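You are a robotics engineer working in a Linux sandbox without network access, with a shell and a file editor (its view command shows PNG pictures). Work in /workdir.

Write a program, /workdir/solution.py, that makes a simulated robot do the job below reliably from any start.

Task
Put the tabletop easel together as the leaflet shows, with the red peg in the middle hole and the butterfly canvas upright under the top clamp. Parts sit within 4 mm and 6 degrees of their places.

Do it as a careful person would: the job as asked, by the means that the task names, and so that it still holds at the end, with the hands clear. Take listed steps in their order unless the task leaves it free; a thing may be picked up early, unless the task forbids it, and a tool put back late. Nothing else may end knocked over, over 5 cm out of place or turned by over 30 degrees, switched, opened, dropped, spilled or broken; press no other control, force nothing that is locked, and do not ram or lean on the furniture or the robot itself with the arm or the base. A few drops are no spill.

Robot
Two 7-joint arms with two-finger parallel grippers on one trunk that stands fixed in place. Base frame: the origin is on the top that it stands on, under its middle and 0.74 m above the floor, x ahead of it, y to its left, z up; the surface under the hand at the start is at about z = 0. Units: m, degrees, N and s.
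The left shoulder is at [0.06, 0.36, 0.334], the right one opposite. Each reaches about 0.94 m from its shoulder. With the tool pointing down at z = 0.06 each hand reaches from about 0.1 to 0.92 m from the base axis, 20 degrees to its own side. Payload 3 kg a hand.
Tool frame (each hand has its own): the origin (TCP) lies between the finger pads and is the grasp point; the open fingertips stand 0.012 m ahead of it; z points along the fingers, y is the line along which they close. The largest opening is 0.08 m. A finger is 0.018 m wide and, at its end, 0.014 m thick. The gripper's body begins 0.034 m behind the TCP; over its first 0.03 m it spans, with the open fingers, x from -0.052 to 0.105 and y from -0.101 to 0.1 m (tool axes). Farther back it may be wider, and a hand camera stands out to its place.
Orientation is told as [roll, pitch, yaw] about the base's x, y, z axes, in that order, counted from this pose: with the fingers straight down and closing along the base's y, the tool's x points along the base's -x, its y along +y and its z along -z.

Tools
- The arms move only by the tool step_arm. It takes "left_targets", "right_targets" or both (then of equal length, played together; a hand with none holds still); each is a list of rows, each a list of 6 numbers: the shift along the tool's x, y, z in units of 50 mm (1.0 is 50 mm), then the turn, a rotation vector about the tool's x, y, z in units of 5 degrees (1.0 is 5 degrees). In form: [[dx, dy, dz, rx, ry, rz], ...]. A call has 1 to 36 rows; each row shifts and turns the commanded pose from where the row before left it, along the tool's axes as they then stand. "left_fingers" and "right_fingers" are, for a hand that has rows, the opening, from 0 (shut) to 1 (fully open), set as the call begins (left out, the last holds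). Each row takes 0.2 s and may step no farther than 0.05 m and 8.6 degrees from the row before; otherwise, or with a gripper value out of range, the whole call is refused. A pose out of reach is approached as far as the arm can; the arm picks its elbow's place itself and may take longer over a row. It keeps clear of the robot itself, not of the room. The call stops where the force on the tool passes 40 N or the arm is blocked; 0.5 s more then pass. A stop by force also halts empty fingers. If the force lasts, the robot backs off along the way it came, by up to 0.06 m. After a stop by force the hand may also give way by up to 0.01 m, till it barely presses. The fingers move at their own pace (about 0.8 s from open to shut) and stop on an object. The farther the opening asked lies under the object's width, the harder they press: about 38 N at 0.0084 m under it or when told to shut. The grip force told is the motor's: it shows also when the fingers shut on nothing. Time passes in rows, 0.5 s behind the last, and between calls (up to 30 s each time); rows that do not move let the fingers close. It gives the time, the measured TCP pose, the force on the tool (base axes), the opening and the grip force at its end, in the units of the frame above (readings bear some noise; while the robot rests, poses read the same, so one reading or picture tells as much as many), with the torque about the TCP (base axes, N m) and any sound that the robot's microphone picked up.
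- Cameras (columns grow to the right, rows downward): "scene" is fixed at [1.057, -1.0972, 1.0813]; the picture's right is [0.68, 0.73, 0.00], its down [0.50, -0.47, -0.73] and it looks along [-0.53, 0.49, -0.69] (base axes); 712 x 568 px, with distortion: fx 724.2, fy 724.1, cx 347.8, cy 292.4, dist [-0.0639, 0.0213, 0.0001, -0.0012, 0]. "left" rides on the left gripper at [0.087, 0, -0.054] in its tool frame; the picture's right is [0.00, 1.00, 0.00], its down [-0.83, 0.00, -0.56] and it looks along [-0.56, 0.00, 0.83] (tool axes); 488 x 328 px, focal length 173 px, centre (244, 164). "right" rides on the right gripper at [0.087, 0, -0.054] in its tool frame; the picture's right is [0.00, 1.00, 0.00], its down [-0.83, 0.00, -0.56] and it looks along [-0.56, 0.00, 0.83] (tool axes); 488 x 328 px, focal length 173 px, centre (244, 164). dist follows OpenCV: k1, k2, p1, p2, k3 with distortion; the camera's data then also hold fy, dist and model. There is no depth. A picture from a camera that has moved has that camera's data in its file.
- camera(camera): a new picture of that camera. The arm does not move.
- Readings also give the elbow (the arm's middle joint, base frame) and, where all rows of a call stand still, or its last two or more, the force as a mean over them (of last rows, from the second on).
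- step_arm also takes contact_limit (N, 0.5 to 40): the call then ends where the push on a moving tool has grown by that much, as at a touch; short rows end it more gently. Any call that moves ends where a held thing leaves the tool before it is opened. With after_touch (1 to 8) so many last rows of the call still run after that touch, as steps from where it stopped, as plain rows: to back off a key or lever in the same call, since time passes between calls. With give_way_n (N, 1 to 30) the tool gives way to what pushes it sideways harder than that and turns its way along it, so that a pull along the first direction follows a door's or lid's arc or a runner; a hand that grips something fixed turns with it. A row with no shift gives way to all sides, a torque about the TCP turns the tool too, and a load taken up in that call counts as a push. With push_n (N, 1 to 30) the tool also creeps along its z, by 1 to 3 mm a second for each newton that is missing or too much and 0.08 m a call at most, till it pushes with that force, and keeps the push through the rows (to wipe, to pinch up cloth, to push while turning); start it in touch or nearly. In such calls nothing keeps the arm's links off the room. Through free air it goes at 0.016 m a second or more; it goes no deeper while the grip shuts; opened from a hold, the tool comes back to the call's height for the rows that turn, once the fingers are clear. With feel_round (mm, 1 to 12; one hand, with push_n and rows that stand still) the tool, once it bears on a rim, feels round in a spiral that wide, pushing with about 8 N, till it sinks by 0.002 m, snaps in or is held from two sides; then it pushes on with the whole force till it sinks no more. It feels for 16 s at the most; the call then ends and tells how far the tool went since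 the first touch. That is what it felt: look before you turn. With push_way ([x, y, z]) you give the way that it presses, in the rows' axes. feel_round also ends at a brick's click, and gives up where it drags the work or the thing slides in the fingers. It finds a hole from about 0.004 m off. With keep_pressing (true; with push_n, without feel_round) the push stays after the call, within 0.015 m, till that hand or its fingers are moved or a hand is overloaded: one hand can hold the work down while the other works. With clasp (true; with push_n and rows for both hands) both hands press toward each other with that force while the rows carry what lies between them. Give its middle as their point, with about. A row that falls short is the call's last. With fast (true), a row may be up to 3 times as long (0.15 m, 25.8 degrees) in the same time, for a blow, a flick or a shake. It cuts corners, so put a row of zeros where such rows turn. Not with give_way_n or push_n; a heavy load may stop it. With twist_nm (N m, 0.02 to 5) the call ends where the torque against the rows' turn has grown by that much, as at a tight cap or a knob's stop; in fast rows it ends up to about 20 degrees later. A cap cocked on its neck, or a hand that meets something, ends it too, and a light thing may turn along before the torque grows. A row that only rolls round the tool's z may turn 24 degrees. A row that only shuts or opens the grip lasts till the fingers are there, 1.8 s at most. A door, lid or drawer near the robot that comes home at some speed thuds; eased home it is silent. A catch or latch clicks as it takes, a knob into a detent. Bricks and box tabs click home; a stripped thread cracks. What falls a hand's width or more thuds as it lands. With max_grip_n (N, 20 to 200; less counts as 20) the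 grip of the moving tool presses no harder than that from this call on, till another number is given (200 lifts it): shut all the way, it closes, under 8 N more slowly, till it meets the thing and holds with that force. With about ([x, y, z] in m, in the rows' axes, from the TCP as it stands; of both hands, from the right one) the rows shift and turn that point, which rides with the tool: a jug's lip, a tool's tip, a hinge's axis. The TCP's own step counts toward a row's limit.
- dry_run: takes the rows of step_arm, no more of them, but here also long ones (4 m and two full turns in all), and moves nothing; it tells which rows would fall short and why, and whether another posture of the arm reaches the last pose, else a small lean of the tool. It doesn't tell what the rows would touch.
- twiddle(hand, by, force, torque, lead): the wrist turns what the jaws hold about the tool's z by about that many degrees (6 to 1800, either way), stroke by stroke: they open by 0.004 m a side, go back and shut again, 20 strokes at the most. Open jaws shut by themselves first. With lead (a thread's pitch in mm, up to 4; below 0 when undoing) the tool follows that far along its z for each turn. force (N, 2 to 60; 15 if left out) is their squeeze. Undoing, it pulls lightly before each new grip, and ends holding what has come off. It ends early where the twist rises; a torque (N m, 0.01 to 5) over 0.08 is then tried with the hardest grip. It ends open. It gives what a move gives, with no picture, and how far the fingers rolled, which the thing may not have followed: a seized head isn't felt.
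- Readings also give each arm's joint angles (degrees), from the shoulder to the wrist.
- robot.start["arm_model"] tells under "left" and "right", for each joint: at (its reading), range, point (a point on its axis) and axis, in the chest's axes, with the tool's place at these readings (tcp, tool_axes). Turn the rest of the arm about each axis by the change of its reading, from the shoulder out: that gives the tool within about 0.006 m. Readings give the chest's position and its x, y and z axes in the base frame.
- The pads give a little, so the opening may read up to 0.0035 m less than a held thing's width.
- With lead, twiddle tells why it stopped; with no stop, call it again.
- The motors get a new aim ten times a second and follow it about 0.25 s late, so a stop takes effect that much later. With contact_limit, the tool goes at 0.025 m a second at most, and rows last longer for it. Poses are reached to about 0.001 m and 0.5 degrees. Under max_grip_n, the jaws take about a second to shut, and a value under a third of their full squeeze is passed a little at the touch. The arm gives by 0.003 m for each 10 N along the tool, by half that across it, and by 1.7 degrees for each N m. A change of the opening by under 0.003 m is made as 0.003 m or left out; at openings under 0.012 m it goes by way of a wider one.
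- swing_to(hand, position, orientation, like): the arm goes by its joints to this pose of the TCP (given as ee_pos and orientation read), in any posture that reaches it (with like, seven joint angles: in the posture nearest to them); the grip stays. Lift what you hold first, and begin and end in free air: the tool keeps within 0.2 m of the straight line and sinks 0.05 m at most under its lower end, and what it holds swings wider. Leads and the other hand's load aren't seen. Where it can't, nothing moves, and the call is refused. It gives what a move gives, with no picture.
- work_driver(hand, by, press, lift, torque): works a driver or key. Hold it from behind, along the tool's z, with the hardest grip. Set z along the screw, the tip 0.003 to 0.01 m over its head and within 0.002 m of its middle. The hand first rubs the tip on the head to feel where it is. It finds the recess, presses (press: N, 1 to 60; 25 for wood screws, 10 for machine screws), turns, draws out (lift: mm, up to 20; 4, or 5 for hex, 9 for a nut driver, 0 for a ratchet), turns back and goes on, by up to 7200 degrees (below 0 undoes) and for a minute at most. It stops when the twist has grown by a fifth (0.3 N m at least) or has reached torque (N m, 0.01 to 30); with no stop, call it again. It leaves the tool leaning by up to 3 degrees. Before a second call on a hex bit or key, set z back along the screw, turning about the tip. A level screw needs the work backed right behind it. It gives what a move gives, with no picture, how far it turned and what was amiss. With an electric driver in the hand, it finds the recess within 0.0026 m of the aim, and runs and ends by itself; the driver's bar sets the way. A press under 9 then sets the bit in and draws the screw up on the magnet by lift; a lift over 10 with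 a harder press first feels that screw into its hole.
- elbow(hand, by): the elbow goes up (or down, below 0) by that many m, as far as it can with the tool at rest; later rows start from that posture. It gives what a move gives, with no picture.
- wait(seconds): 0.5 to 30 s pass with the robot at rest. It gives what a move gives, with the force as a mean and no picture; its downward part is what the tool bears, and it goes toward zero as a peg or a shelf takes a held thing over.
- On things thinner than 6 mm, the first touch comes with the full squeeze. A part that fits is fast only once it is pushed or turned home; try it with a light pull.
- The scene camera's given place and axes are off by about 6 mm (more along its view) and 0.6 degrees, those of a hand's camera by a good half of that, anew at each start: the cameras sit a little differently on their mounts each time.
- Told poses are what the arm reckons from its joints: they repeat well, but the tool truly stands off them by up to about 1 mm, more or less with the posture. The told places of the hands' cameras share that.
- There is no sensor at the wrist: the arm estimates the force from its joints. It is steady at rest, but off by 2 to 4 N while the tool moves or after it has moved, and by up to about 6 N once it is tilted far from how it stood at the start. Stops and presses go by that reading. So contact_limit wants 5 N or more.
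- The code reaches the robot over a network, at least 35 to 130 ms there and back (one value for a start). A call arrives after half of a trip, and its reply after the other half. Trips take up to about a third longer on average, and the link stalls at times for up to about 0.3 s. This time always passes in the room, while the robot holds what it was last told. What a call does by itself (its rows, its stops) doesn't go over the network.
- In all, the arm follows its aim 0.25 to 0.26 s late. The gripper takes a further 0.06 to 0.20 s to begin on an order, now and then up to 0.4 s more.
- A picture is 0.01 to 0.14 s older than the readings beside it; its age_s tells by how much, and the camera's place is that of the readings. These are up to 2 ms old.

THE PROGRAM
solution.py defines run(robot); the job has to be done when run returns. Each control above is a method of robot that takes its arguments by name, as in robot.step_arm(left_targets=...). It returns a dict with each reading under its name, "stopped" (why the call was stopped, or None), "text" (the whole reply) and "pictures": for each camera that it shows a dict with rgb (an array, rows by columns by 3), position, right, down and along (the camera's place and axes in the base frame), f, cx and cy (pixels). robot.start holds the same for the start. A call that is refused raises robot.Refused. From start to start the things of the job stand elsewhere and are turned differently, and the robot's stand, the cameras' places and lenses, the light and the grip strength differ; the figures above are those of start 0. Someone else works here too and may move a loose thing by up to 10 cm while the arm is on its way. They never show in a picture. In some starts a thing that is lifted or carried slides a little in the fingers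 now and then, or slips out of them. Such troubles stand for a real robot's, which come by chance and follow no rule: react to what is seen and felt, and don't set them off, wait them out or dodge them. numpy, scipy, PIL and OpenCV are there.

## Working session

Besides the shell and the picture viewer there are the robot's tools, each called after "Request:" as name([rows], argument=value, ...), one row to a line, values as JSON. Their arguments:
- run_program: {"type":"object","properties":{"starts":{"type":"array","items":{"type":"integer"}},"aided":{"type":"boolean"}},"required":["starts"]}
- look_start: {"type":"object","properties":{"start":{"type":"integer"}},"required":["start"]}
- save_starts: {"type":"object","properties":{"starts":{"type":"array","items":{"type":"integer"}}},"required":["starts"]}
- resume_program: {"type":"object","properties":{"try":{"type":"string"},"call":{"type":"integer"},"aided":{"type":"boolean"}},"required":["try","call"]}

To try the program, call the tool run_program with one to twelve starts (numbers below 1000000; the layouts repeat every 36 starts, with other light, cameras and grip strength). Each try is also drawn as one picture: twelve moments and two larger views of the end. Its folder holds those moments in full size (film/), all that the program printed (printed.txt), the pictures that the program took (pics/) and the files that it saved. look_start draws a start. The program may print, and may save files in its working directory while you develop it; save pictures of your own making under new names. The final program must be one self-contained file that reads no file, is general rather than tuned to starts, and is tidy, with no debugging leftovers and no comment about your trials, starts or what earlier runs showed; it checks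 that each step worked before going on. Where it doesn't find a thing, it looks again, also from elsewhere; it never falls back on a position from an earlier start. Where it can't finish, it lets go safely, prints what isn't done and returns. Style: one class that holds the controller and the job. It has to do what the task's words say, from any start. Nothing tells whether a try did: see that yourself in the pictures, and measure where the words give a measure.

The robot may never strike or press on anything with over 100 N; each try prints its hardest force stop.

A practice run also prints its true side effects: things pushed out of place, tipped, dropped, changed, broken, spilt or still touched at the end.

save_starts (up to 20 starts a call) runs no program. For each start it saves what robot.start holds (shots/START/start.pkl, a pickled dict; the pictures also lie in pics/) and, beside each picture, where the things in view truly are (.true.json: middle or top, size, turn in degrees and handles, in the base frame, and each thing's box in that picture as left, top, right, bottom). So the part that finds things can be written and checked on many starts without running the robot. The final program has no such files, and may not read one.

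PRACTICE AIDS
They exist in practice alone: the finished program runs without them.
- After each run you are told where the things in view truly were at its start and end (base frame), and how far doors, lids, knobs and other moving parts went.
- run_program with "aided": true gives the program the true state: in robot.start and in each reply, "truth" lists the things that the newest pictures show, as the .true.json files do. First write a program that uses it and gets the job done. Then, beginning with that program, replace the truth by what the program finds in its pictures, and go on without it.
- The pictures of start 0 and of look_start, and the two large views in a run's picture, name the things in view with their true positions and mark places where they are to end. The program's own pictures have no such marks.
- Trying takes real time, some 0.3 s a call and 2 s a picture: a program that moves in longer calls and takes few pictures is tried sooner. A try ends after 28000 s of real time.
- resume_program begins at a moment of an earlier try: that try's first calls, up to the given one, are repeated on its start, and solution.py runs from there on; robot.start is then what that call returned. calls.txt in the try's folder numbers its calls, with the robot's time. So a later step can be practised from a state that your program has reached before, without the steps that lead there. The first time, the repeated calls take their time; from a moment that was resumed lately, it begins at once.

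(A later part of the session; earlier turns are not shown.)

```bash
cd /workdir; wc -l dev/core.py dev/job.py dev/log.py; cat dev/core.py
```

```text
  657 dev/core.py
  219 dev/job.py
   87 dev/log.py
  963 total
"""Puts the tabletop easel together with the right arm, guided by its hand camera.

Lengths are in mm and angles in degrees. A pose is a 4x4 matrix, and a box is the 4x4 matrix
that maps the cube [-1, 1]^3 onto it. In a part's frame x is its width, -y its front and z up.
"""
import itertools

import cv2
import numpy as np
from numpy.linalg import inv, norm
from scipy.spatial.transform import Rotation


def move(x=0.0, y=0.0, z=0.0):
    pose = np.eye(4)
    pose[:3, 3] = x, y, z
    return pose


def turn(axes, degrees):
    pose = np.eye(4)
    pose[:3, :3] = Rotation.from_euler(axes, degrees, degrees=True).as_matrix()
    return pose


def twist(six):
    """The pose for a shift and a rotation vector."""
    pose = move(*six[:3])
    pose[:3, :3] = Rotation.from_rotvec(six[3:], degrees=True).as_matrix()
    return pose


def untwist(pose):
    return np.r_[pose[:3, 3], Rotation.from_matrix(pose[:3, :3]).as_rotvec(degrees=True)]


def apply(pose, points):
    return np.asarray(points) @ pose[:3, :3].T + pose[:3, 3]


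def blocks(*spans):
    """Boxes from spans (x0, x1, y0, y1, z0, z1)."""
    return np.array([move(*np.add(s[::2], s[1::2]) / 2) @ np.diag([*np.abs(np.subtract(s[1::2], s[::2])) / 2, 1])
                     for s in spans]).reshape(-1, 4, 4)


def collar(half, front, back, low, high):
    """Four boxes round the hole that takes the mast."""
    x, y = 12.4, 8.4
    return blocks((-half, -x, front, back, low, high), (x, half, front, back, low, high),
                  (-x, x, front, -y, low, high), (-x, x, y, back, low, high))


X, Y, Z = np.eye(3)
DOWN = turn('y', 180)
LENS = np.array([87, 0, -54])
STEPS = ('foot', 'mast', 'peg', 'ledge', 'canvas', 'clamp')
SOCKET, SOCKET_DEPTH = move(0, 28.5, 66.2) @ turn('x', -12), 40
MAST, HOLES = 290, (62, 88, 114)
SHAPES = {
    'foot': np.r_[blocks((-87, -63, -95, 95, 0, 18.3), (63, 87, -95, 95, 0, 18.3), (-63, 63, -85.6, -61.3, 0, 16.5),
                         (-63, 63, -11.6, 56.4, 0, 16.5)), SOCKET @ collar(28, -20, 20, -56, 0)],
    'mast': blocks((-12, 12, -8, 8, 0, MAST - 3.5), (-9.5, 9.5, -5.5, 5.5, MAST - 3.5, MAST)),
    'peg': blocks((-6, 6, -18, 0, -6, 6), (-2.5, 2.5, 0, 20, -2.5, 2.5)),
    'ledge': np.r_[collar(24, -36, 19, 0, 18), blocks((-75, -24, -36, -3.8, 0, 18), (24, 75, -36, -3.8, 0, 18),
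                                                      (-75, 75, -36, -29.6, 18, 25))],
    'canvas': blocks((-65, 65, -8.5, 8.5, 0, 130)),
    'clamp': np.r_[collar(26, -36, 19, 0, 18), blocks((-26, 26, -36, -29.6, -7, 0))],
    'board': blocks((-170, 170, -105, 105, 0, 6)),
    'leaflet': move(0, -96, 0) @ turn('x', -19.5) @ blocks((-210, 210, 0, 3, 0, 281)),
}
MIDDLES = {'foot': (0, 0, 10), 'mast': (0, 0, 145), 'peg': (0, -5, 0), 'ledge': (0, -15, 9), 'canvas': (0, 0, 65),
           'clamp': (0, -8.5, 9), 'board': (0, 0, 3), 'leaflet': (0, -96, 0)}
# The rests, rails and cradle on the parts board.
FIXTURES = blocks((-118, -108, -2, 32, 6, 13), (108, 118, -2, 32, 6, 13), (15, 105, 62, 98, 6, 20),
                  (32, 39, -78, -37, 6, 14), (64, 71, -78, -37, 6, 14), (104, 136, -72, -59, 6, 9))
# The table, the trunk, the arms' bases, the parked left hand and the furniture beyond the table.
ROOM = blocks((-500, 1200, -1500, 700, -50, 0), (-22, 22, -22, 22, 0, 1200), (-130, 75, -48, 48, 0, 110),
              (-90, 140, -450, -270, 0, 200), (-90, 140, 270, 450, 0, 450), (400, 680, 50, 450, 520, 900),
              (440, 1000, 100, 700, 0, 200))
HAND = blocks((-20, 20, -102, 102, -50, -36), (-32, 32, -102, 102, -104, -50), (-52, -28, -16, 16, -85, -47))
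WRIST = np.r_[blocks((-44, 44, -44, 44, -210, -104), (-35, 35, -95, -44, -160, -110), (28, 85, -10, 10, -100, -70)),
              move(93, 0, -68.5) @ turn('y', -34) @ blocks((-12, 12, -14, 14, -17, 17))]
# Each part's host, and its place on the host.
PLACES = {'mast': ('foot', SOCKET @ move(z=-SOCKET_DEPTH)), 'peg': ('mast', move(0, -8, HOLES[1])),
          'ledge': ('mast', move(z=HOLES[1] + 8.5)), 'canvas': ('ledge', move(0, -17.5, 18)),
          'clamp': ('mast', move(z=HOLES[1] + 8.5 + 18 + 130))}
# How each thing lies at first, and a mix of red, green and blue in which its top stands out.
RESTS = {'foot': move(), 'board': move(), 'leaflet': move(), 'mast': move(145, 0, 21) @ turn('zy', (-90, -90)),
         'peg': move(z=14.5), 'ledge': move(z=6), 'clamp': move(z=12), 'canvas': move(z=6)}
TINTS = {'peg': (0.6, -0.9, 0.3), 'board': (-1, 0, 1), 'canvas': (0, 0, 1), 'leaflet': (-0.5, 0, 1)}
WOOD = (1, 0, -1)
TABLE_TOP = (100, 560, -900, 80)
# Camera places for the survey, each with the hand's heading and pitch.
OUTLOOKS = (((420, -550, 330), -95, 15), ((350, -580, 380), -10, 20), ((400, -620, 320), 70, 15),
            ((420, -270, 320), 95, 15), ((370, -260, 380), 10, 20), ((420, -120, 330), -55, 15))
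SEEDS = np.array([[a, -10, 0, 120, b, 60, c] for a in (-40, 30) for b in (-70, 0, 70) for c in (-150, -45, 60)], float)
HOVER, LEAN, CORNER = 60, 15, np.array([12, 8])


class Easel:
    """The arm's controller, its sight and the job."""

    def __init__(self, robot):
        self.robot = robot
        self.edges = {name: self.outline(name) for name in SHAPES}
        self.poses, self.built = {}, []
        self.held = self.in_hand = self.held_width = None
        self.load_arm(robot.start)
        self.read(robot.start)
        self.aim = self.tool
        picture = robot.start['pictures']['right']
        camera = move(*np.multiply(picture['position'], 1000))
        camera[:3, :3] = Rotation.from_matrix(np.c_[picture['right'], picture['down'], picture['along']]).as_matrix()
        self.mount = inv(self.tool) @ camera

    # ---- The arm's model

    def load_arm(self, start):
        model = start['arm_model']['right']
        chest = move(*np.multiply(start['chest position'], 1000))
        chest[:3, :3] = np.transpose(start['chest axes'])
        self.zero, self.limits = np.array(model['at']), np.array(model['range'])
        self.pivots = apply(chest, np.multiply(model['point'], 1000))
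        self.axes = np.array(model['axis']) @ chest[:3, :3].T
        self.axes /= norm(self.axes, axis=1, keepdims=True)
        self.flange = chest @ move(*np.multiply(model['tcp'], 1000))
        self.flange[:3, :3] = Rotation.from_matrix(chest[:3, :3] @ np.transpose(model['tool_axes'])).as_matrix()

    def forward(self, postures):
        """Tool poses, joint places and joint axes for rows of joint angles."""
        count = len(postures)
        spins = Rotation.from_rotvec(((postures - self.zero)[..., None] * self.axes).reshape(-1, 3), degrees=True)
        spins = spins.as_matrix().reshape(count, 7, 3, 3)
        link = np.tile(np.eye(4), (count, 1, 1))
        points, axes = np.empty((2, count, 7, 3))
        for i in range(7):
            points[:, i], axes[:, i] = link[:, :3, :3] @ self.pivots[i] + link[:, :3, 3], link[:, :3, :3] @ self.axes[i]
            link[:, :3, :3] = link[:, :3, :3] @ spins[:, i]
            link[:, :3, 3] = points[:, i] - link[:, :3, :3] @ self.pivots[i]
        return link @ self.flange, points, axes

    def strain(self, postures):
        """How awkward postures are, and the slope of that."""
        low = np.maximum(35 - (postures - self.limits[:, 0]), 0)
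        high = np.maximum(35 - (self.limits[:, 1] - postures), 0)
        weights = np.array([0.3, 0, 1, 0, 0.4, 0, 0]) / 90 ** 2
        return (((low ** 2 + high ** 2) / 400 + weights * postures ** 2).sum(1),
                2 * ((high - low) / 400 + weights * postures))

    def inverse(self, pose, postures, steps=40):
        """Easy postures that reach the pose, each found from one of those given, and which of them do reach it."""
        for step in range(steps):
            tools, points, axes = self.forward(postures)
            twists = Rotation.from_matrix(pose[:3, :3] @ tools[:, :3, :3].transpose(0, 2, 1)).as_rotvec()
            error = np.c_[(pose[:3, 3] - tools[:, :3, 3]) / 250, twists]
            jacobian = np.concatenate([np.cross(axes, tools[:, None, :3, 3] - points) / 250, axes], axis=2)
            solver = jacobian @ inv(jacobian.transpose(0, 2, 1) @ jacobian + 0.005 * np.eye(6))
            ease = -np.clip(3 * self.strain(postures)[1], -0.1, 0.1) * (step < steps - 6)
            change = ease + (solver @ (error - (ease[:, None] @ jacobian)[:, 0])[..., None])[..., 0]
            change *= np.minimum(1, 0.4 / (np.abs(change).max(1, keepdims=True) + 1e-9))
            postures = np.clip(postures + np.degrees(change), self.limits[:, 0] + 4, self.limits[:, 1] - 4)
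        return postures, np.abs(error).max(1) < 0.003

    # ---- Clearance

    @staticmethod
    def gaps(boxes, others):
        """For each box a lower bound of its distance from the others, by separating axes."""
        a, b = boxes.reshape(-1, 4, 4), others
        faces = b[:, :3, :3] / norm(b[:, :3, :3], axis=1, keepdims=True)
        apart = (np.abs(np.einsum('ijk,jkl->ijl', a[:, None, :3, 3] - b[:, :3, 3], faces)) - norm(b[:, :3, :3], axis=1)
                 - np.abs(a[:, None, :3, :3].transpose(0, 1, 3, 2) @ faces).sum(2)).max(2)
        i, j = np.nonzero(apart < 30)
        u, v = a[i, :3, :3].transpose(0, 2, 1), b[j, :3, :3].transpose(0, 2, 1)
        axes = np.concatenate([u, v, np.cross(u[:, :, None], v[:, None]).reshape(-1, 9, 3) + 1e-9], axis=1)
        axes /= norm(axes, axis=2, keepdims=True)
        spread = np.abs(axes @ np.concatenate([u, v], axis=1).transpose(0, 2, 1)).sum(2)
        apart[i, j] = (np.abs(axes @ (a[i, :3, 3] - b[j, :3, 3])[..., None])[..., 0] - spread).max(1)
        return apart.min(1).reshape(boxes.shape[:-2])

    @staticmethod
    def fingers(inner, outer):
        """The room that the fingers take between two openings."""
        return blocks(*[(-x, x, side * inner / 2, side * (outer / 2 + thick), low, high) for side in (-1, 1)
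                        for x, thick, low, high in ((9, 14, -8, 12), (10, 20, -22, -8), (11, 26, -36, -22))])

    def obstacles(self, without=None):
        boxes = [ROOM] + [pose @ SHAPES[name] for name, pose in self.poses.items() if name not in (without, self.held)]
        if 'board' in self.poses:
            boxes.append(self.poses['board'] @ FIXTURES)
        return np.concatenate(boxes)

    def arm_gaps(self, postures, obstacles):
        """The clearance of forearm and wrist, taken as a row of balls."""
        points = self.forward(postures)[1]
        centres = np.stack([points[:, 3] + share * (points[:, 4] - points[:, 3]) for share in np.linspace(0, 1, 6)]
                           + [points[:, 6]], axis=1)
        balls = np.tile(np.eye(4), (*centres.shape[:2], 1, 1))
        balls[..., :3, 3] = centres
        behind = points[:, 3, 0] + 130
        return np.minimum((self.gaps(balls, obstacles) - (70, 65, 65, 75, 85, 85, 55)).min(1), behind)

    def posture(self, poses, obstacles, seeds=SEEDS):
        """The cost of following the poses in turn, and the best posture to begin in."""
        first = postures = seeds
        cost = np.zeros(len(seeds))
        for index, pose in enumerate(poses):
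            before = postures
            postures, reached = self.inverse(pose, before, 20 if index else 40)
            if index:
                reached &= np.abs(postures - before).max(1) < 70
            else:
                first = postures
            cost += np.where(reached, self.strain(postures)[0], np.inf) / len(poses)
            cost += np.where(self.arm_gaps(postures, obstacles) > 5, 0, np.inf)
            if np.isinf(cost).all():
                break
        cost += 0.1 * (((first - self.joints) / 90) ** 2).sum(1)
        return cost.min(), first[cost.argmin()]

    # ---- Motion

    def read(self, reply):
        self.tool = move(*np.multiply(reply['right_ee_pos'], 1000)) @ turn('xyz', reply['right_orientation']) @ DOWN
        self.joints = np.array(reply['right_joint angles'])
        self.opening = reply['right_grip_width'] * 1000

    def command(self, control, aim, **arguments):
        """Runs a control that aims the tool at a pose, and returns why it was stopped, if it was."""
        reply = control(**arguments)
        self.read(reply)
        self.aim = self.tool if reply['stopped'] else aim @ twist(0.3 * untwist(inv(aim) @ self.tool))
        if self.held and self.opening < self.held_width - 5:
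            name, self.held = self.held, None
            self.poses.pop(name)
            raise RuntimeError(f'the {name} slipped out of the fingers')
        return reply['stopped']

    def swing(self, hand, pose, posture):
        angles = Rotation.from_matrix((pose @ DOWN)[:3, :3]).as_euler('xyz', degrees=True)
        if self.command(self.robot.swing_to, pose if hand == 'right' else self.aim, hand=hand, orientation=angles.tolist(),
                        position=(pose[:3, 3] / 1000).tolist(), like=[float(angle) for angle in posture]):
            raise RuntimeError(f'the {hand} arm was stopped on its way')

    def slide(self, goal, step=20.0, touch=None, about=(0, 0, 0)):
        """Moves a point of the tool straight to the goal, so many mm a row, and tells whether it was stopped."""
        start, way = self.aim @ move(*about), untwist(inv(self.aim @ move(*about)) @ goal @ move(*about))
        count = int(max(norm(goal[:3, 3] - self.aim[:3, 3]) / step, norm(way[3:]) / 6)) + 1
        poses = [start @ twist(way * k / count) @ inv(move(*about)) for k in range(count + 1)]
        rows = [(untwist(inv(a) @ b) / (50, 50, 50, 5, 5, 5)).tolist() for a, b in zip(poses, poses[1:])]
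        guard = {'contact_limit': touch} if touch else {}
        for k in range(0, count, 36):
            stopped = self.command(self.robot.step_arm, poses[min(k + 36, count)], right_targets=rows[k:k + 36], **guard)
            if stopped:
                if "row's line" in stopped:
                    share = apply(inv(start) @ self.tool, about) @ way[:3] / (way[:3] @ way[:3] + 1e-6)
                    self.aim = start @ twist(way * share) @ inv(move(*about))
                return True
        return False

    def jaws(self, opening):
        self.command(self.robot.step_arm, self.aim, right_targets=[[0] * 6], right_fingers=min(opening / 80, 1.0))

    def hand_gaps(self, tools, obstacles):
        """The clearance of the hand and its load at each tool pose."""
        body = [HAND, WRIST, self.fingers(self.opening, self.opening)]
        if self.held:
            body.append(self.in_hand @ SHAPES[self.held])
        return self.gaps(np.array(tools)[:, None] @ np.concatenate(body), obstacles).min(1)

    def open_air(self, pose, obstacles):
        """The lowest pose straight above this one where the hand and its load have room to swing."""
        poses = [move(z=rise) @ pose for rise in range(0, 220, 10)]
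        gaps = self.hand_gaps(poses, obstacles)
        passable = np.minimum.accumulate(gaps) > min(gaps[0], 4) - 1
        return poses[np.argmax(np.minimum(gaps, 25) * passable)]
< truncated lines 283-423 >
..., poses[name], edges, reach)))
            for _ in range(3):
                matrix, vector = np.diag(slack ** -2.0), -state / slack ** 2
                borne, count = 0, 10
                for own, frame, name, view, points, found, across, weight in pairs:
                    pixels, local, _ = self.project(view, apply(poses[name], points))
                    error = ((found - pixels) * across).sum(1)
                    pull = np.c_[across, -(across * local[:, :2]).sum(1) / local[:, 2]] * view['f'] / local[:, 2:]
                    to_frame = inv(frame) @ view['tool'] @ self.mount
                    push, lever = pull @ to_frame[:3, :3].T, apply(to_frame, local) - state[own][:3]
                    jacobian = np.zeros((len(points), len(state)))
                    jacobian[:, own] = np.c_[push, np.radians(np.cross(lever, push))]
                    jacobian[:, -6:] = -np.c_[pull, np.radians(np.cross(local, pull))]
                    trust = weight / (1 + (4 * error / reach) ** 2)
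                    # Blur makes a thing look a little fatter or thinner; that must not count as distance.
                    swell = trust @ jacobian / (trust.sum() + 1)
                    matrix += jacobian.T @ (trust[:, None] * (jacobian - swell))
                    vector += (jacobian - swell).T @ (trust * error)
                    # Edges that run in a rare direction count for more, as they alone tell a shift along the others.
                    rarity = ((across @ across.T) ** 8).mean(1) ** -0.5
                    borne += len(points) * np.average(weight * np.exp(-0.5 * (error / 0.6) ** 2), weights=rarity)
                    count += len(points)
                state += np.linalg.solve(matrix, vector)
                if calibrate:
                    self.mount = mount @ twist(state[-6:])
                for k, (members, frame, _) in enumerate(groups):
                    for name, pose in members.items():
                        poses[name] = frame @ twist(state[6 * k:6 * k + 6]) @ inv(frame) @ pose
        return poses, borne / count

    def refit(self, views, members, frame, slack, shifts):
        """The best fit of a group from guesses that are shifted in its frame."""
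        groups = [({name: guess @ inv(frame) @ pose for name, pose in members.items()}, guess, slack)
                  for guess in (frame @ twist(shift) for shift in shifts)]
        return max((self.fit(views, [group]) for group in groups), key=lambda option: option[1])

    @staticmethod
    def lying(name, pose, give=0):
        """The group for a thing that lies on the table, with at least so much give in its height."""
        height, tilt = {'ledge': (4, 8), 'clamp': (4, 8), 'canvas': (2, 2), 'peg': (0.3, 0.2)}.get(name, (1, 0.2))
        return {name: pose}, move(*apply(pose, MIDDLES[name])), (10, 10, max(height, give), tilt, tilt, 8)

    def sweep(self, views, name, rest, area, count, cell=2.5):
        """The places and headings in the area where the outline of a thing's top fits the pictures best."""
        points, normals = apply(rest, self.edges[name][:, 0]), self.edges[name][:, 1:] @ rest[:3, :3].T
        rim = (normals[:, :, 2].min(1) < 0.01) & (normals[:, :, 2].max(1) > 0.01)
        rim &= points[:, 2] < 1 if name == 'leaflet' else ~self.hidden(rest @ SHAPES[name], points + 0.25 * normals.sum(1), 1e4 * Z)
        pick = np.flatnonzero(rim)[::rim.sum() // 90 + 1]
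        points, outward = points[pick], normals[pick].sum(1)[:, :2]
        outward /= norm(outward, axis=1, keepdims=True)
        levels, pad = np.round(points[:, 2] / 4) * 4, int(norm(points[:, :2], axis=1).max() / cell) + 2
        xs, ys = (np.arange(area[i] - pad * cell, area[i + 1] + pad * cell, cell) for i in (0, 2))
        slopes = {}
        for level in np.unique(levels):
            grid = np.stack(np.meshgrid(xs, ys, [level], indexing='ij'), -1).reshape(-1, 3)
            total = seen = 0
            for view in views:
                pixels, local, inside = self.project(view, grid)
                tint = self.colours(view, pixels.reshape(len(xs), -1, 2)) @ np.float32(TINTS.get(name, WOOD))
                slope = np.array(np.gradient(cv2.GaussianBlur(tint, (0, 0), 0.8)))
                weight = (inside & (pixels[:, 1] < 280)) * (300 / np.maximum(norm(local, axis=1), 100)) ** 4
                total = total + weight.reshape(tint.shape) * slope / (norm(slope, axis=0) + 6)
                seen = seen + weight.reshape(tint.shape)
            slopes[level] = [cv2.GaussianBlur(np.float32(part / (seen + 0.05)), (0, 0), 0.8) for part in total]
        rows, columns, found = len(xs) - 2 * pad, len(ys) - 2 * pad, []
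        for yaw in np.arange(0, 360, np.clip(200 / pad, 2.5, 15)):
            spin, score = turn('z', yaw)[:2, :2].T, np.zeros((rows, columns), np.float32)
            cells = np.round(points[:, :2] @ spin / cell).astype(int) + pad
            for (i, j), normal, level in zip(cells, np.float32(outward @ spin), levels):
                for share, slope in zip(normal, slopes[level]):
                    score -= share * slope[i:i + rows, j:j + columns]
            for _ in range(2):
                i, j = np.unravel_index(score.argmax(), score.shape)
                found.append((score[i, j], xs[i + pad], ys[j + pad], yaw))
                score[max(i - 6, 0):i + 7, max(j - 6, 0):j + 7] = -1e3
        best = []
        for _, x, y, yaw in sorted(found, reverse=True):
            if all(np.hypot(x - u, y - v) > 12 or abs((yaw - w + 180) % 360 - 180) > 25 for u, v, w in best):
                best.append((x, y, yaw))
                if len(best) == count:
                    break
        return [move(x, y) @ turn('z', yaw) @ rest for x, y, yaw in best]

    def marks(self, views, name, pose):
        """From 0 to 1, how well the colours fit: the mast's dark holes, the peg's red head, the canvas's painted front."""
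        if name not in ('mast', 'peg', 'canvas'):
            return 1.0
        shares = []
        for view in views:
            eye = apply(inv(pose), (view['tool'] @ self.mount)[:3, 3])
            if name == 'mast':
                points = np.array([(0, 8 * np.sign(eye[1]), z + beside) for beside in (0, 12) for z in HOLES])
            elif name == 'peg':
                points = np.array([(0, y, 0) for y in (-12, -9, -6)])
            else:
                points = np.array([(x, -8.5, z) for x in (-50, -25, 25, 50) for z in (25, 115)])
            pixels, _, inside = self.project(view, apply(pose, points))
            if inside.all() and (name != 'canvas' or eye[1] < -0.2 * norm(eye)):
                red, green, blue = self.colours(view, pixels[None])[0].T
                shares.append(np.mean(red[:3] < 0.7 * red[3:] if name == 'mast' else
                                      red + blue > 2.5 * green if name == 'peg' else green > red))
        return max(shares, default=0.0)

    def search(self, views, name, area):
        """Finds a thing on the table, and tells whether it did."""
        self.poses.pop(name, None)
        options, others = [(0, None)], np.concatenate([pose @ SHAPES[other] for other, pose in self.poses.items()])
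        for guess in self.sweep(views, name, RESTS[name], area, 8):
            for start in [guess, guess @ turn('z', 180)][:1 + (name == 'canvas')]:
                poses, support = self.fit(views, [self.lying(name, start)], (4, 3, 2, 1.5))
                if self.gaps(poses[name] @ SHAPES[name], others).min() > -5:
                    options.append((support * (0.6 + 0.4 * self.marks(views, name, poses[name])), poses[name]))
        support, pose = max(options, key=lambda option: option[0])
        if support > 0.4:
            self.poses[name] = pose
        return support > 0.4

    @staticmethod
    def outlook(place, heading, pitch):
        return move(*place) @ turn('yz', (pitch, heading)) @ DOWN @ move(*-LENS)

    def survey(self):
        """Looks over the table from six sides, finds everything and measures how the camera sits."""
        views = []
        for outlook in OUTLOOKS:
            self.travel(self.outlook(*outlook))
            views.append(self.look())
        groups = [self.lying(name, self.sweep(views, name, RESTS[name], TABLE_TOP, 1)[0]) for name in ('board', 'foot')]
        self.poses = self.fit(views, groups, (8, 6, 4, 3, 2, 1.5), calibrate=True)[0]
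        # Only the leaflet's lower edge is matched, which may be off lengthwise: so it is taken to be longer.
        self.poses['leaflet'] = self.sweep(views, 'leaflet', RESTS['leaflet'], (-150, 250, -950, -500), 1)[0] @ np.diag([1.7, 1, 1, 1])
        for name in ('canvas', 'mast', 'ledge', 'clamp', 'peg'):
            self.search(views, name, TABLE_TOP)
        groups = [self.lying(name, pose) for name, pose in self.poses.items() if name != 'leaflet']
        self.poses.update(self.fit(views, groups, (2, 1.5), calibrate=True)[0])
        if apply(inv(self.poses['board']), self.poses['canvas'][:3, 3])[1] < 0:
            self.poses['board'] = self.poses['board'] @ turn('z', 180)

    # ---- Planning

    @staticmethod
    def grips(name):
        """Ways to hold a part: a cost, the tool's pose in the part's frame, and the width held."""
        def grip(point, into, ahead, tilt):
            pose = move(*point)
            pose[:3, :3] = np.c_[ahead, np.cross(into, ahead), into]
            return pose @ turn('y', tilt)

        if name == 'foot':
            return [(abs(tilt - 10) / 60, SOCKET @ grip((0, 0, -12), -Z, ahead, tilt), 56 if ahead[1] else 40)
                    for ahead in (X, -X, Y, -Y) for tilt in (-30, -12, 0, 12, 30, 45)]
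        if name == 'mast':
            return [(abs(tilt - 52) / 10 + abs(z - 276) / 20, grip(z * Z + 2 * up, -up, -Z, tilt), 24 if up[1] else 16)
                    for up in (X, -X, Y, -Y) for z in (276, 280, 262) for tilt in (52, 45, 35)]
        if name == 'peg':
            return [(abs(tilt + 20) / 5 + height - 8, grip((0, -16, height), -Z, -Y, tilt), 17)
                    for tilt in (-25, -20, -15) for height in (8, 9)]
        if name == 'ledge':
            return [(abs(tilt - 45) / 10 + abs(x - 62) / 10 + (z - 17) / 3, grip((side * x, -19.9, z), -Z, -side * X, tilt), 32.2)
                    for side in (-1, 1) for x in (56, 62, 68, 74) for tilt in (45, 38, 30) for z in (17, 20)]
        if name == 'canvas':
            return [(abs(tilt - 42) / 10, grip((side * 54, 0, 122), -Z, -side * X, tilt), 17)
                    for side in (-1, 1) for tilt in (50, 42, 34, 25)]
        return [(abs(tilt - 32) / 15 + (z - 17) / 3, grip((0, -8.5, z) - back * ahead, -Z, ahead, tilt), 52 if ahead[1] else 55)
                for ahead in (X, -X, Y, -Y) for tilt in (42, 32, 20, 8) for back in (4, 12) for z in (17, 20)]

    def goals(self, name):
        """The ways in which a part may go in, each with a cost: the part's pose in place and, for the mast, its lean."""
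        if name == 'foot':
            return [(0, move(self.poses['board'][0, 3] + 40, -690) @ turn('z', -170), None)]
        host, place = PLACES[name]
        goal = self.poses[host] @ place
        if name == 'mast':
            return [(cost, goal @ turn('z', spin), np.array([side, front])) for side in (-1, 1)
                    for cost, spin, front in ((0, 0, -1), (5, 180, 1))]
        if name == 'peg':
            return [(abs(roll) / 60, goal @ turn('y', roll), None) for roll in (-40, 40, -55, 55)]
        return [(0, goal, None)]

    @staticmethod
    def leaning(goal, lean, angle, inset, depth):
        """The mast leaning both ways, with its low corner so far inside the socket's corner and below the rim."""
        return (goal @ move(*lean * (CORNER - inset), SOCKET_DEPTH - depth)
                @ twist((0, 0, 0, -lean[1] * angle, lean[0] * angle, 0)) @ move(*-lean * CORNER))

    def approach(self, name, goal, lean, grip):
        """A part's poses on its way home: in sight of its host, at the entry, and in place."""
        if name == 'mast':
            entry = self.leaning(goal, lean, LEAN, 5, -8)
            return [move(*(goal @ grip)[:2, 2] * -60, 25) @ entry, entry, goal]
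        if name == 'foot':
            offsets = (0, 0, 20), (0, 0, 10)
        elif name == 'peg':
            offsets = (0, -26, 0) - 65 * grip[:3, 2], (0, -22, 0) - 25 * grip[:3, 2]
        elif name == 'canvas':
            offsets = (0, -45, 25), (0, -1, 12)
        else:
            rise = MAST - PLACES[name][1][2, 3]
            offsets = (0, -40, rise + 25), (0, 0, rise + 4)
        return [goal @ move(*offset) for offset in offsets] + [goal]

    def tightness(self, tools, boxes, obstacles):
        """A cost that grows as the hand comes near things; the fingertips may come nearer than the rest."""
        gaps = self.gaps(np.array(tools)[:, None] @ np.r_[boxes, HAND, WRIST], obstacles).min(0)
        tips, rest = gaps[:len(boxes)].min(), gaps[len(boxes):].min()
        return np.inf if tips < -1.5 or rest < 1 else 3 / (tips + 2) + 6 / rest

    def plan_placing(self, name, grip, width):
        """The cheapest way to put a part in place with this grip: the cost, which goal, and the posture to begin in."""
        obstacles = self.obstacles(name)
        best = (np.inf, None, None)
        for index, (cost, goal, lean) in enumerate(self.goals(name)):
            tools = [pose @ grip for pose in self.approach(name, goal, lean, grip)]
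            tools.append(tools[-1] @ move(z=-HOVER))
            between = tools[1] @ twist(untwist(inv(tools[1]) @ tools[2]) / 2)
            cost += self.tightness(tools + [between], self.fingers(width, width + 14), obstacles)
            if cost < best[0]:
                strain, posture = self.posture(tools, obstacles)
                best = min(best, (cost + strain, index, posture), key=lambda option: option[0])
        return best

    def plan_grasp(self, name):
        """The best grip for taking a part and putting it in place: the grip, its width, the opening and a posture."""
        obstacles, options = self.obstacles(name), []
        for (cost, grip, width), spare in itertools.product(self.grips(name), (22, 12)):
            tools = [move(z=rise) @ self.poses[name] @ grip for rise in (HOVER, 40, 20, 8, 0)]
            cost += self.tightness(tools, self.fingers(width, width + spare), obstacles) + 10 / spare
            options.append((cost, grip, width, width + spare, [tools[0], tools[-1]]))
        best = (np.inf,)
        for cost, grip, width, opening, tools in sorted(options, key=lambda option: option[0]):
            if cost + 1 >= best[0]:
                break
            strain, posture = self.posture(tools, obstacles)
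            if cost + strain < best[0]:
                cost += strain + self.plan_placing(name, grip, width)[0]
                best = min(best, (cost, grip, width, opening, posture), key=lambda option: option[0])
        if np.isinf(best[0]):
            raise RuntimeError(f'the {name} lies where it cannot be gripped')
        return best[1:]
```

```bash
cd /workdir; cat dev/job.py; cat dev/log.py; cat dev/mk.sh
```

```text
    # ---- Keeping track

    def find(self, name, near):
        """Looks for a thing from above, first round a place and then over the whole table."""
        self.poses.pop(name, None)
        views = []
        close = [((np.clip(near[0], 350, 480), near[1] + side * 50, 330), -side * 45, 15) for side in (-1, 1)]
        for outlooks in (close, OUTLOOKS):
            for outlook in outlooks:
                self.travel(self.outlook(*outlook))
                views.append(self.look())
            if self.search(views, name, TABLE_TOP):
                return
        raise RuntimeError(f'the {name} is not to be found')

    def measure_load(self, view):
        """Measures how the held part sits in the fingers, where it may have slid."""
        name, load = self.held, {self.held: self.tool @ self.in_hand}
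        slack = (0.8, 1.5, 1.5, 0.2, 0.7, 0.2) if name == 'peg' else (1, 1, 1, 0.5, 1, 0.5)
        poses, support = self.fit([view], [(load, self.tool, slack)], (4, 3, 2.5, 2, 1.5, 1.5))
        slides = [(x, 0, z, 0, pitch, 0) for x, z, pitch in np.r_[[(0, 0, 0)], np.diag((5, 5, 6)), -np.diag((5, 5, 6))]]
        slid, better = self.refit([view], load, self.tool, (4, 1, 4, 1, 6, 1), slides)
        self.probe(f'load {support:.2f} {better:.2f}')
        if better > support + 0.08 and (name != 'peg' or support < 0.35):
            poses = slid
        self.probe(f'slid {untwist(inv(self.tool) @ poses[name] @ inv(self.in_hand))}')
        self.poses.update(poses)
        self.in_hand = inv(self.tool) @ poses[name]

    def measure_easel(self, view):
        """Measures where the easel stands and how its mast leans, and tells whether it is still about there."""
        foot, slack = self.poses['foot'], (4, 4, 0.5, 0.1, 0.1, 2)
        level = move(*foot[:2, 3]) @ turn('z', np.degrees(np.arctan2(foot[1, 0], foot[0, 0])))
        easel = {part: level @ inv(foot) @ self.poses[part] for part in self.built}
        poses, support = self.fit([view], [(easel, level, slack)])
        if support < 0.6 or self.setbacks:
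            shifts = [(x, y, 0, 0, 0, yaw) for x in (0, -7, 7) for y in (0, -7, 7, 14) for yaw in (0, -4, 4)]
            poses, support = self.refit([view], easel, level, slack, shifts)
        if support < 0.35:
            return False
        self.poses.update(poses)
        if 'mast' in easel:
            upper, socket = {part: poses[part] for part in self.built[1:]}, poses['foot'] @ SOCKET @ move(z=-20)
            self.poses.update(self.fit([view], [(upper, socket, (0.1, 0.1, 0.1, 1, 1, 1))], (6, 4, 2.5, 1.5))[0])
        return True

    def misplacement(self, name):
        """How far a part is from its place on its host, as a share of what is allowed."""
        host, place = PLACES[name]
        off = inv(self.poses[host] @ place) @ self.poses[name]
        axis = 1 if name == 'peg' else 2
        angle = np.degrees(np.arccos(min(off[axis, axis], 1))) if name in ('peg', 'mast') else norm(untwist(off)[3:])
        return max(norm(apply(off, MIDDLES[name]) - MIDDLES[name]) / 4, angle / 6)

    # ---- The job

    def take(self, name):
        """Grips a part and lifts it, looking again on the way down in case it has been moved."""
        grip, width, opening, posture = self.plan_grasp(name)
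        self.jaws(opening)
        self.travel(move(z=HOVER) @ self.poses[name] @ grip, posture)
        views, group = [], self.lying(name, self.poses[name], 2)
        for rise in (25, 0, None):
            views.append(self.look())
            poses = self.fit(views, [group], (6, 4, 2.5, 1.5, 1.5))[0]
            shift = norm(apply(poses[name], MIDDLES[name]) - apply(self.poses[name], MIDDLES[name]))
            if self.fit(views[-1:], [(poses, group[1], [0.2] * 6)], (1.5,))[1] < 0.3 or shift > (4 if views[1:] else 8):
                self.poses.pop(name)
                raise RuntimeError(f'the {name} is not where it was')
            self.poses.update(poses)
            if rise is not None and self.slide(move(z=rise) @ self.poses[name] @ grip, 4, touch=7):
                raise RuntimeError(f'the fingers met something on their way to the {name}')
        self.jaws(0)
        if not -4.5 < self.opening - width < 2:
            raise RuntimeError(f'the fingers did not close on the {name}')
        off = untwist(inv(self.poses[name] @ grip) @ views[-1]['tool']) * (1, 0, 1, 0, 1, 0)
        self.held, self.held_width, self.in_hand = name, self.opening, inv(grip @ twist(off))
        if self.slide(move(z=20 if name == 'foot' else HOVER) @ self.aim, 10):
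            raise RuntimeError(f'the {name} does not come free')

    def carry(self, pose, step, touch=None, about=(0, 0, 0)):
        """Moves the held part to a pose, and tells whether it was stopped."""
        return self.slide(pose @ inv(self.in_hand), step, touch, apply(self.in_hand, about))

    def held_point(self, frame, point=(0, 0, 0)):
        """Where a point of the held part is in a frame."""
        return apply(inv(frame) @ self.tool @ self.in_hand, point)

    def lower(self, goal, heights, leeway=3.5):
        """Lowers the held part along its axis through heights over its goal, and tells whether it came down all the way."""
        for height, step in heights:
            for touch in (5, 7, 10):
                stopped = self.carry(goal @ move(z=height), step, touch)
                self.probe(f'lower {height} {self.held_point(goal)} {stopped}')
                if stopped and self.held_point(goal)[2] < leeway:
                    return True
                if not stopped:
                    break
            else:
                return False
        return True

    def tip_in(self, goal, lean):
        """Sets the leaning mast's low corner into the socket, draws it into the socket's corner and rights it there."""
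        corner, inset = (*lean * CORNER, 0), (5, 7.5, 3)[self.setbacks % 3]
        self.carry(self.leaning(goal, lean, LEAN, inset, 10), 1.5, 5)
        depth = SOCKET_DEPTH - self.held_point(goal, corner)[2] - 0.3
        self.probe(f'depth {depth:.1f}')
        self.carry(self.leaning(goal, lean, LEAN, inset - 9, depth), 1.5)
        self.carry(self.leaning(goal, lean, 0, inset - 9, depth), 8, about=corner)
        return (self.lower(self.leaning(goal, lean, 0, inset - 8, SOCKET_DEPTH), [(SOCKET_DEPTH - depth - 10, 1.5)])
                and self.lower(self.leaning(goal, lean, 0, inset - 6.5, SOCKET_DEPTH), [(8, 4), (-6, 1.5)], 6))

    def plug_in(self, goal):
        """Pushes the peg in. The easel gives way to a peg that misses the hole, so it has to be seen to stay put."""
        mast = self.poses['mast']
        self.poses.update(self.fit([self.look()], [({'mast': mast}, goal, (1, 0.1, 1.5, 0.1, 0.1, 0.1))], (2.5, 2, 1.5, 1.5))[0])
        spiral = 0.5 * np.sqrt(self.setbacks) * np.exp(2.4j * self.setbacks)
        goal = self.poses['mast'] @ move(spiral.imag, 0, -spiral.real) @ inv(mast) @ goal
        easel = {part: self.poses[part] for part in self.built}
        self.carry(goal @ move(y=-25), 4)
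        for short in (13, 1):
            self.carry(goal @ move(y=-short), 1.5)
            poses, support = self.fit([self.look()], [(easel, goal, (1.5, 1.5, 1.5, 1, 1, 1))], (4, 2.5, 1.5))
            tip = self.held_point(poses['mast'] @ PLACES['peg'][1], (0, 20, 0))
            self.probe(f'tip {tip} {support:.2f}')
            if support < 0.42 or tip[1] < 20 - short - 3:
                return False
        return True

    def put(self, name):
        """Brings the held part to its place, and lets go only once it is there."""
        cost, index, posture = self.plan_placing(name, inv(self.in_hand), self.held_width)
        if np.isinf(cost):
            raise RuntimeError(f'the {name} cannot reach its place as it is held')
        self.travel(self.approach(name, *self.goals(name)[index][1:], inv(self.in_hand))[0] @ inv(self.in_hand), posture)
        view = self.look()
        self.measure_load(view)
        if self.built and not self.measure_easel(view):
            raise RuntimeError('the easel is not where it was')
        _, goal, lean = self.goals(name)[index]
        entry = self.approach(name, goal, lean, inv(self.in_hand))[1]
        if self.carry(entry, 10, 8):
            raise RuntimeError(f'the {name} met something on its way')
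        rise = (inv(goal) @ entry)[2, 3]
        if name == 'mast':
            seated = self.tip_in(goal, lean)
        elif name == 'peg':
            seated = self.plug_in(goal)
        elif name == 'foot':
            seated = self.lower(goal, [(-3, 1.5)], rise)
        else:
            seated = self.lower(goal, [(rise - 12, 1.5), (5, 5), (-2.5, 1.5)][2 * (name == 'canvas'):])
        if not seated:
            axis = -goal[:3, 1] if name == 'peg' else goal[:3, 2]
            self.slide(move(*axis * (axis @ (entry - self.tool @ self.in_hand)[:3, 3] + 5)) @ self.aim, 4)
            raise RuntimeError(f'the {name} did not go into its place')
        self.poses[name] = self.tool @ self.in_hand
        self.let_go()
        self.check(name, goal)

    def let_go(self):
        self.held = None
        self.jaws(self.opening + 14)
        self.slide(self.aim @ move(z=-HOVER), 10)

    def check(self, name, goal):
        """Looks whether the part just put down sits in its place."""
        view = self.look()
        if self.built:
            self.measure_easel(view)
            host, place = PLACES[name]
            self.poses[name] = self.poses[host] @ place
        slack = {'foot': (3, 3, 0.5, 0.2, 0.2, 2), 'mast': (0.3, 0.3, 0.5, 1, 1, 1), 'peg': (0.5, 3, 0.5, 1, 0.1, 1),
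                 'canvas': (4, 2, 0.5, 1, 0.3, 1.5)}.get(name, (0.5, 0.5, 2, 1, 1, 1))
        poses, support = self.fit([view], [({name: self.poses[name]}, self.poses[name], slack)])
        self.poses.update(poses)
        self.built.append(name)
        if name != 'foot':
            self.probe(f'misplacement {self.misplacement(name):.2f} {support:.2f}')
            if name not in ('mast', 'canvas'):
                self.poses[name] = self.poses[host] @ place

    def probe(self, text):
        pass

    def prepare(self):
        self.swing('left', move(550, 170, 550) @ DOWN, (22, 0, 0, 85, 0, 95, 22))
        self.survey()

    def build(self):
        for name in STEPS[len(self.built):]:
            for self.setbacks in range(7):
                try:
                    if name not in self.poses:
                        self.find(name, self.tool[:3, 3])
                    if not self.held:
                        self.take(name)
                    self.put(name)
                    break
                except RuntimeError as trouble:
                    print(trouble)
                    self.probe('entry')
                    if 'not to be found' in str(trouble) or 'cannot' in str(trouble):
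                        return
                    if not self.held:
                        self.poses.pop(name, None)
                        self.jaws(self.opening + 10)
                        self.slide(move(z=HOVER) @ self.aim)
            else:
                return

    def run(self):
        self.prepare()
        self.build()


def run(robot):
    Easel(robot).run()


import pickle, time, traceback, sys, copy
np.set_printoptions(suppress=True, linewidth=200, precision=1)
STATE = ('poses', 'built', 'held', 'in_hand', 'held_width', 'mount', 'aim', 'home', 'doubt', 'station')
class Proxy:
    def __init__(s, robot, start): s._r, s.start, s.n, s.last = robot, start, 0, start
    def __getattr__(s, k):
        f = getattr(s._r, k)
        if k == 'Refused': return f
        def g(**a):
            s.n += 1; s.last = f(**a); return s.last
        return g
class Logged(Easel):
    def __init__(s, robot):
        s.L = []; s.notes = []; s.snaps = {}; s.reply = robot.start; s.stage = 'start'; s.t0 = time.process_time()
        super().__init__(robot)
    def note(s, *a):
        s.notes.append(f'[{s.robot.n} {s.stage}] ' + ' '.join(map(str, a)))
    def read(s, reply):
        s.reply = reply; super().read(reply)
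        if reply.get('stopped'): s.note('STOP', reply['stopped'][:75].replace('stopped in ', '').replace('(right hand)', ''), reply['right_wrist_force'], 'w', round(s.opening, 1), reply['right_finger_force'], 'at', s.tool[:3, 3].round(), 't', reply['clock'])
        t = reply.get('text', '')
        for line in t.split('\n'):
            if 'sound' in line.lower() or 'heard' in line.lower(): s.note('SOUND', line)
    def look(s):
        v = super().look(); got = s.robot.last
        v['id'] = len(s.L)
        s.L.append(dict(pic=got['pictures']['right'], truth=got.get('truth'), stage=s.stage, tool=s.tool, opening=s.opening, mount=s.mount, before=dict(s.poses), held=s.held, in_hand=s.in_hand, built=list(s.built), call=s.robot.n,
                        read={k: x for k, x in s.reply.items() if k not in ('pictures', 'arm_model', 'truth')}))
        return v
    def fit(s, views, groups, *a, **k):
        poses, sup = super().fit(views, groups, *a, **k)
        if s.stage != 'survey' and not s.stage.startswith('search') and not s.stage.startswith('measure_load') and not s.quiet:
            s.L[views[-1]['id']].setdefault('after', {}).update(poses)
            s.note('fit v', [v['id'] for v in views], f'{sup:.2f}', *['+'.join(g[0]) + f' {untwist(inv(g[1]) @ poses[n] @ inv(g[0][n]) @ g[1])}' for g in groups for n in list(g[0])[:1]])
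        return poses, sup
    quiet = False
    def refit(s, views, members, frame, *a, **k):
        s.quiet = True; poses, sup = super().refit(views, members, frame, *a, **k); s.quiet = False; n = list(members)[0]
        if not s.stage.startswith('measure_load'):
            s.L[views[-1]['id']].setdefault('after', {}).update(poses)
            s.note('refit v', [v['id'] for v in views], f'{sup:.2f}', '+'.join(members), untwist(inv(frame) @ poses[n] @ inv(members[n]) @ frame))
        return poses, sup
    def slide(s, goal, *a, **k):
        r = super().slide(goal, *a, **k)
        s.note('slide', 'err', untwist(inv(s.aim) @ s.tool), 'F', s.reply['right_wrist_force'], 'w', round(s.opening, 1), 'q', s.joints.round().astype(int), 'STOPPED' if r else '')
        return r
    def swing(s, hand, pose, posture):
        super().swing(hand, pose, posture)
        if hand == 'right' and np.abs(s.joints - posture).max() > 15: s.note('swing off', np.round(posture), s.joints.round())
    def probe(s, text):
        s.note('PROBE', text)
        if text == 'entry': s.look()
    def plan_grasp(s, name):
        r = super().plan_grasp(name); s.note('grip', untwist(r[0]).round(), r[1], r[2], r[3].round()); return r
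    def rel(s):
        return {n: untwist(inv(s.poses[h] @ P) @ s.poses[n]) for n, (h, P) in PLACES.items() if n in s.built and n in s.poses and h in s.poses}
def _wrap(m):
    def f(s, *a, **k):
        old, s.stage = s.stage, m + (' ' + a[0] if a and isinstance(a[0], str) else '')
        if m in ('take', 'put', 'find', 'inspect'):
            s.snaps[s.robot.n] = copy.deepcopy({k: getattr(s, k) for k in STATE if hasattr(s, k)}); s.note('BEGIN')
        try: return getattr(Easel, m)(s, *a, **k)
        except RuntimeError as e:
            if not hasattr(e, 'seen'): e.seen = 1; s.note('TROUBLE', e)
            raise
        finally:
            if m == 'measure_load' and s.held: s.L[-1].setdefault('after', {})[s.held] = s.poses[s.held]
            if m == 'check' and a: s.note('rel', s.rel().get(a[0]))
            if m == 'survey': s.note('mount', untwist(s.mount).round(2))
            s.stage = old
    if hasattr(Easel, m): setattr(Logged, m, f)
for _m in ('survey', 'find', 'search', 'take', 'put', 'measure_load', 'check', 'inspect'): _wrap(_m)
def run(robot):
    if RESUME:
        D = pickle.load(open(f'/workdir/runs/{RESUME[0]}/log.pkl', 'rb'))
        E = Logged(Proxy(robot, D['start'])); E.robot.n = RESUME[1]
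        E.read(robot.start); E.__dict__.update(D['snaps'][RESUME[1]]); E.prepare = lambda: None
    else:
        E = Logged(Proxy(robot, robot.start))
    try: E.run()
    except Exception: print(traceback.format_exc()[-600:])
    finally:
        pickle.dump(dict(L=E.L, poses=E.poses, mount=E.mount, snaps=E.snaps, start=E.robot.start), open('log.pkl', 'wb'))
        open('notes.txt', 'w').write('\n'.join(E.notes) + '\n')
        print('built', len(E.built), 'cpu', round(time.process_time() - E.t0))
#!/bin/bash
# usage: mk.sh [run call]
cd /workdir; cat dev/core.py dev/job.py > dev/easel.py
cat dev/easel.py dev/log.py > solution.py
if [ -n "$1" ]; then echo "RESUME = ('$1', $2)" >> solution.py; else echo "RESUME = None" >> solution.py; fi
python3 -m py_compile solution.py && python3 -m pyflakes dev/easel.py 2>/dev/null; true
```

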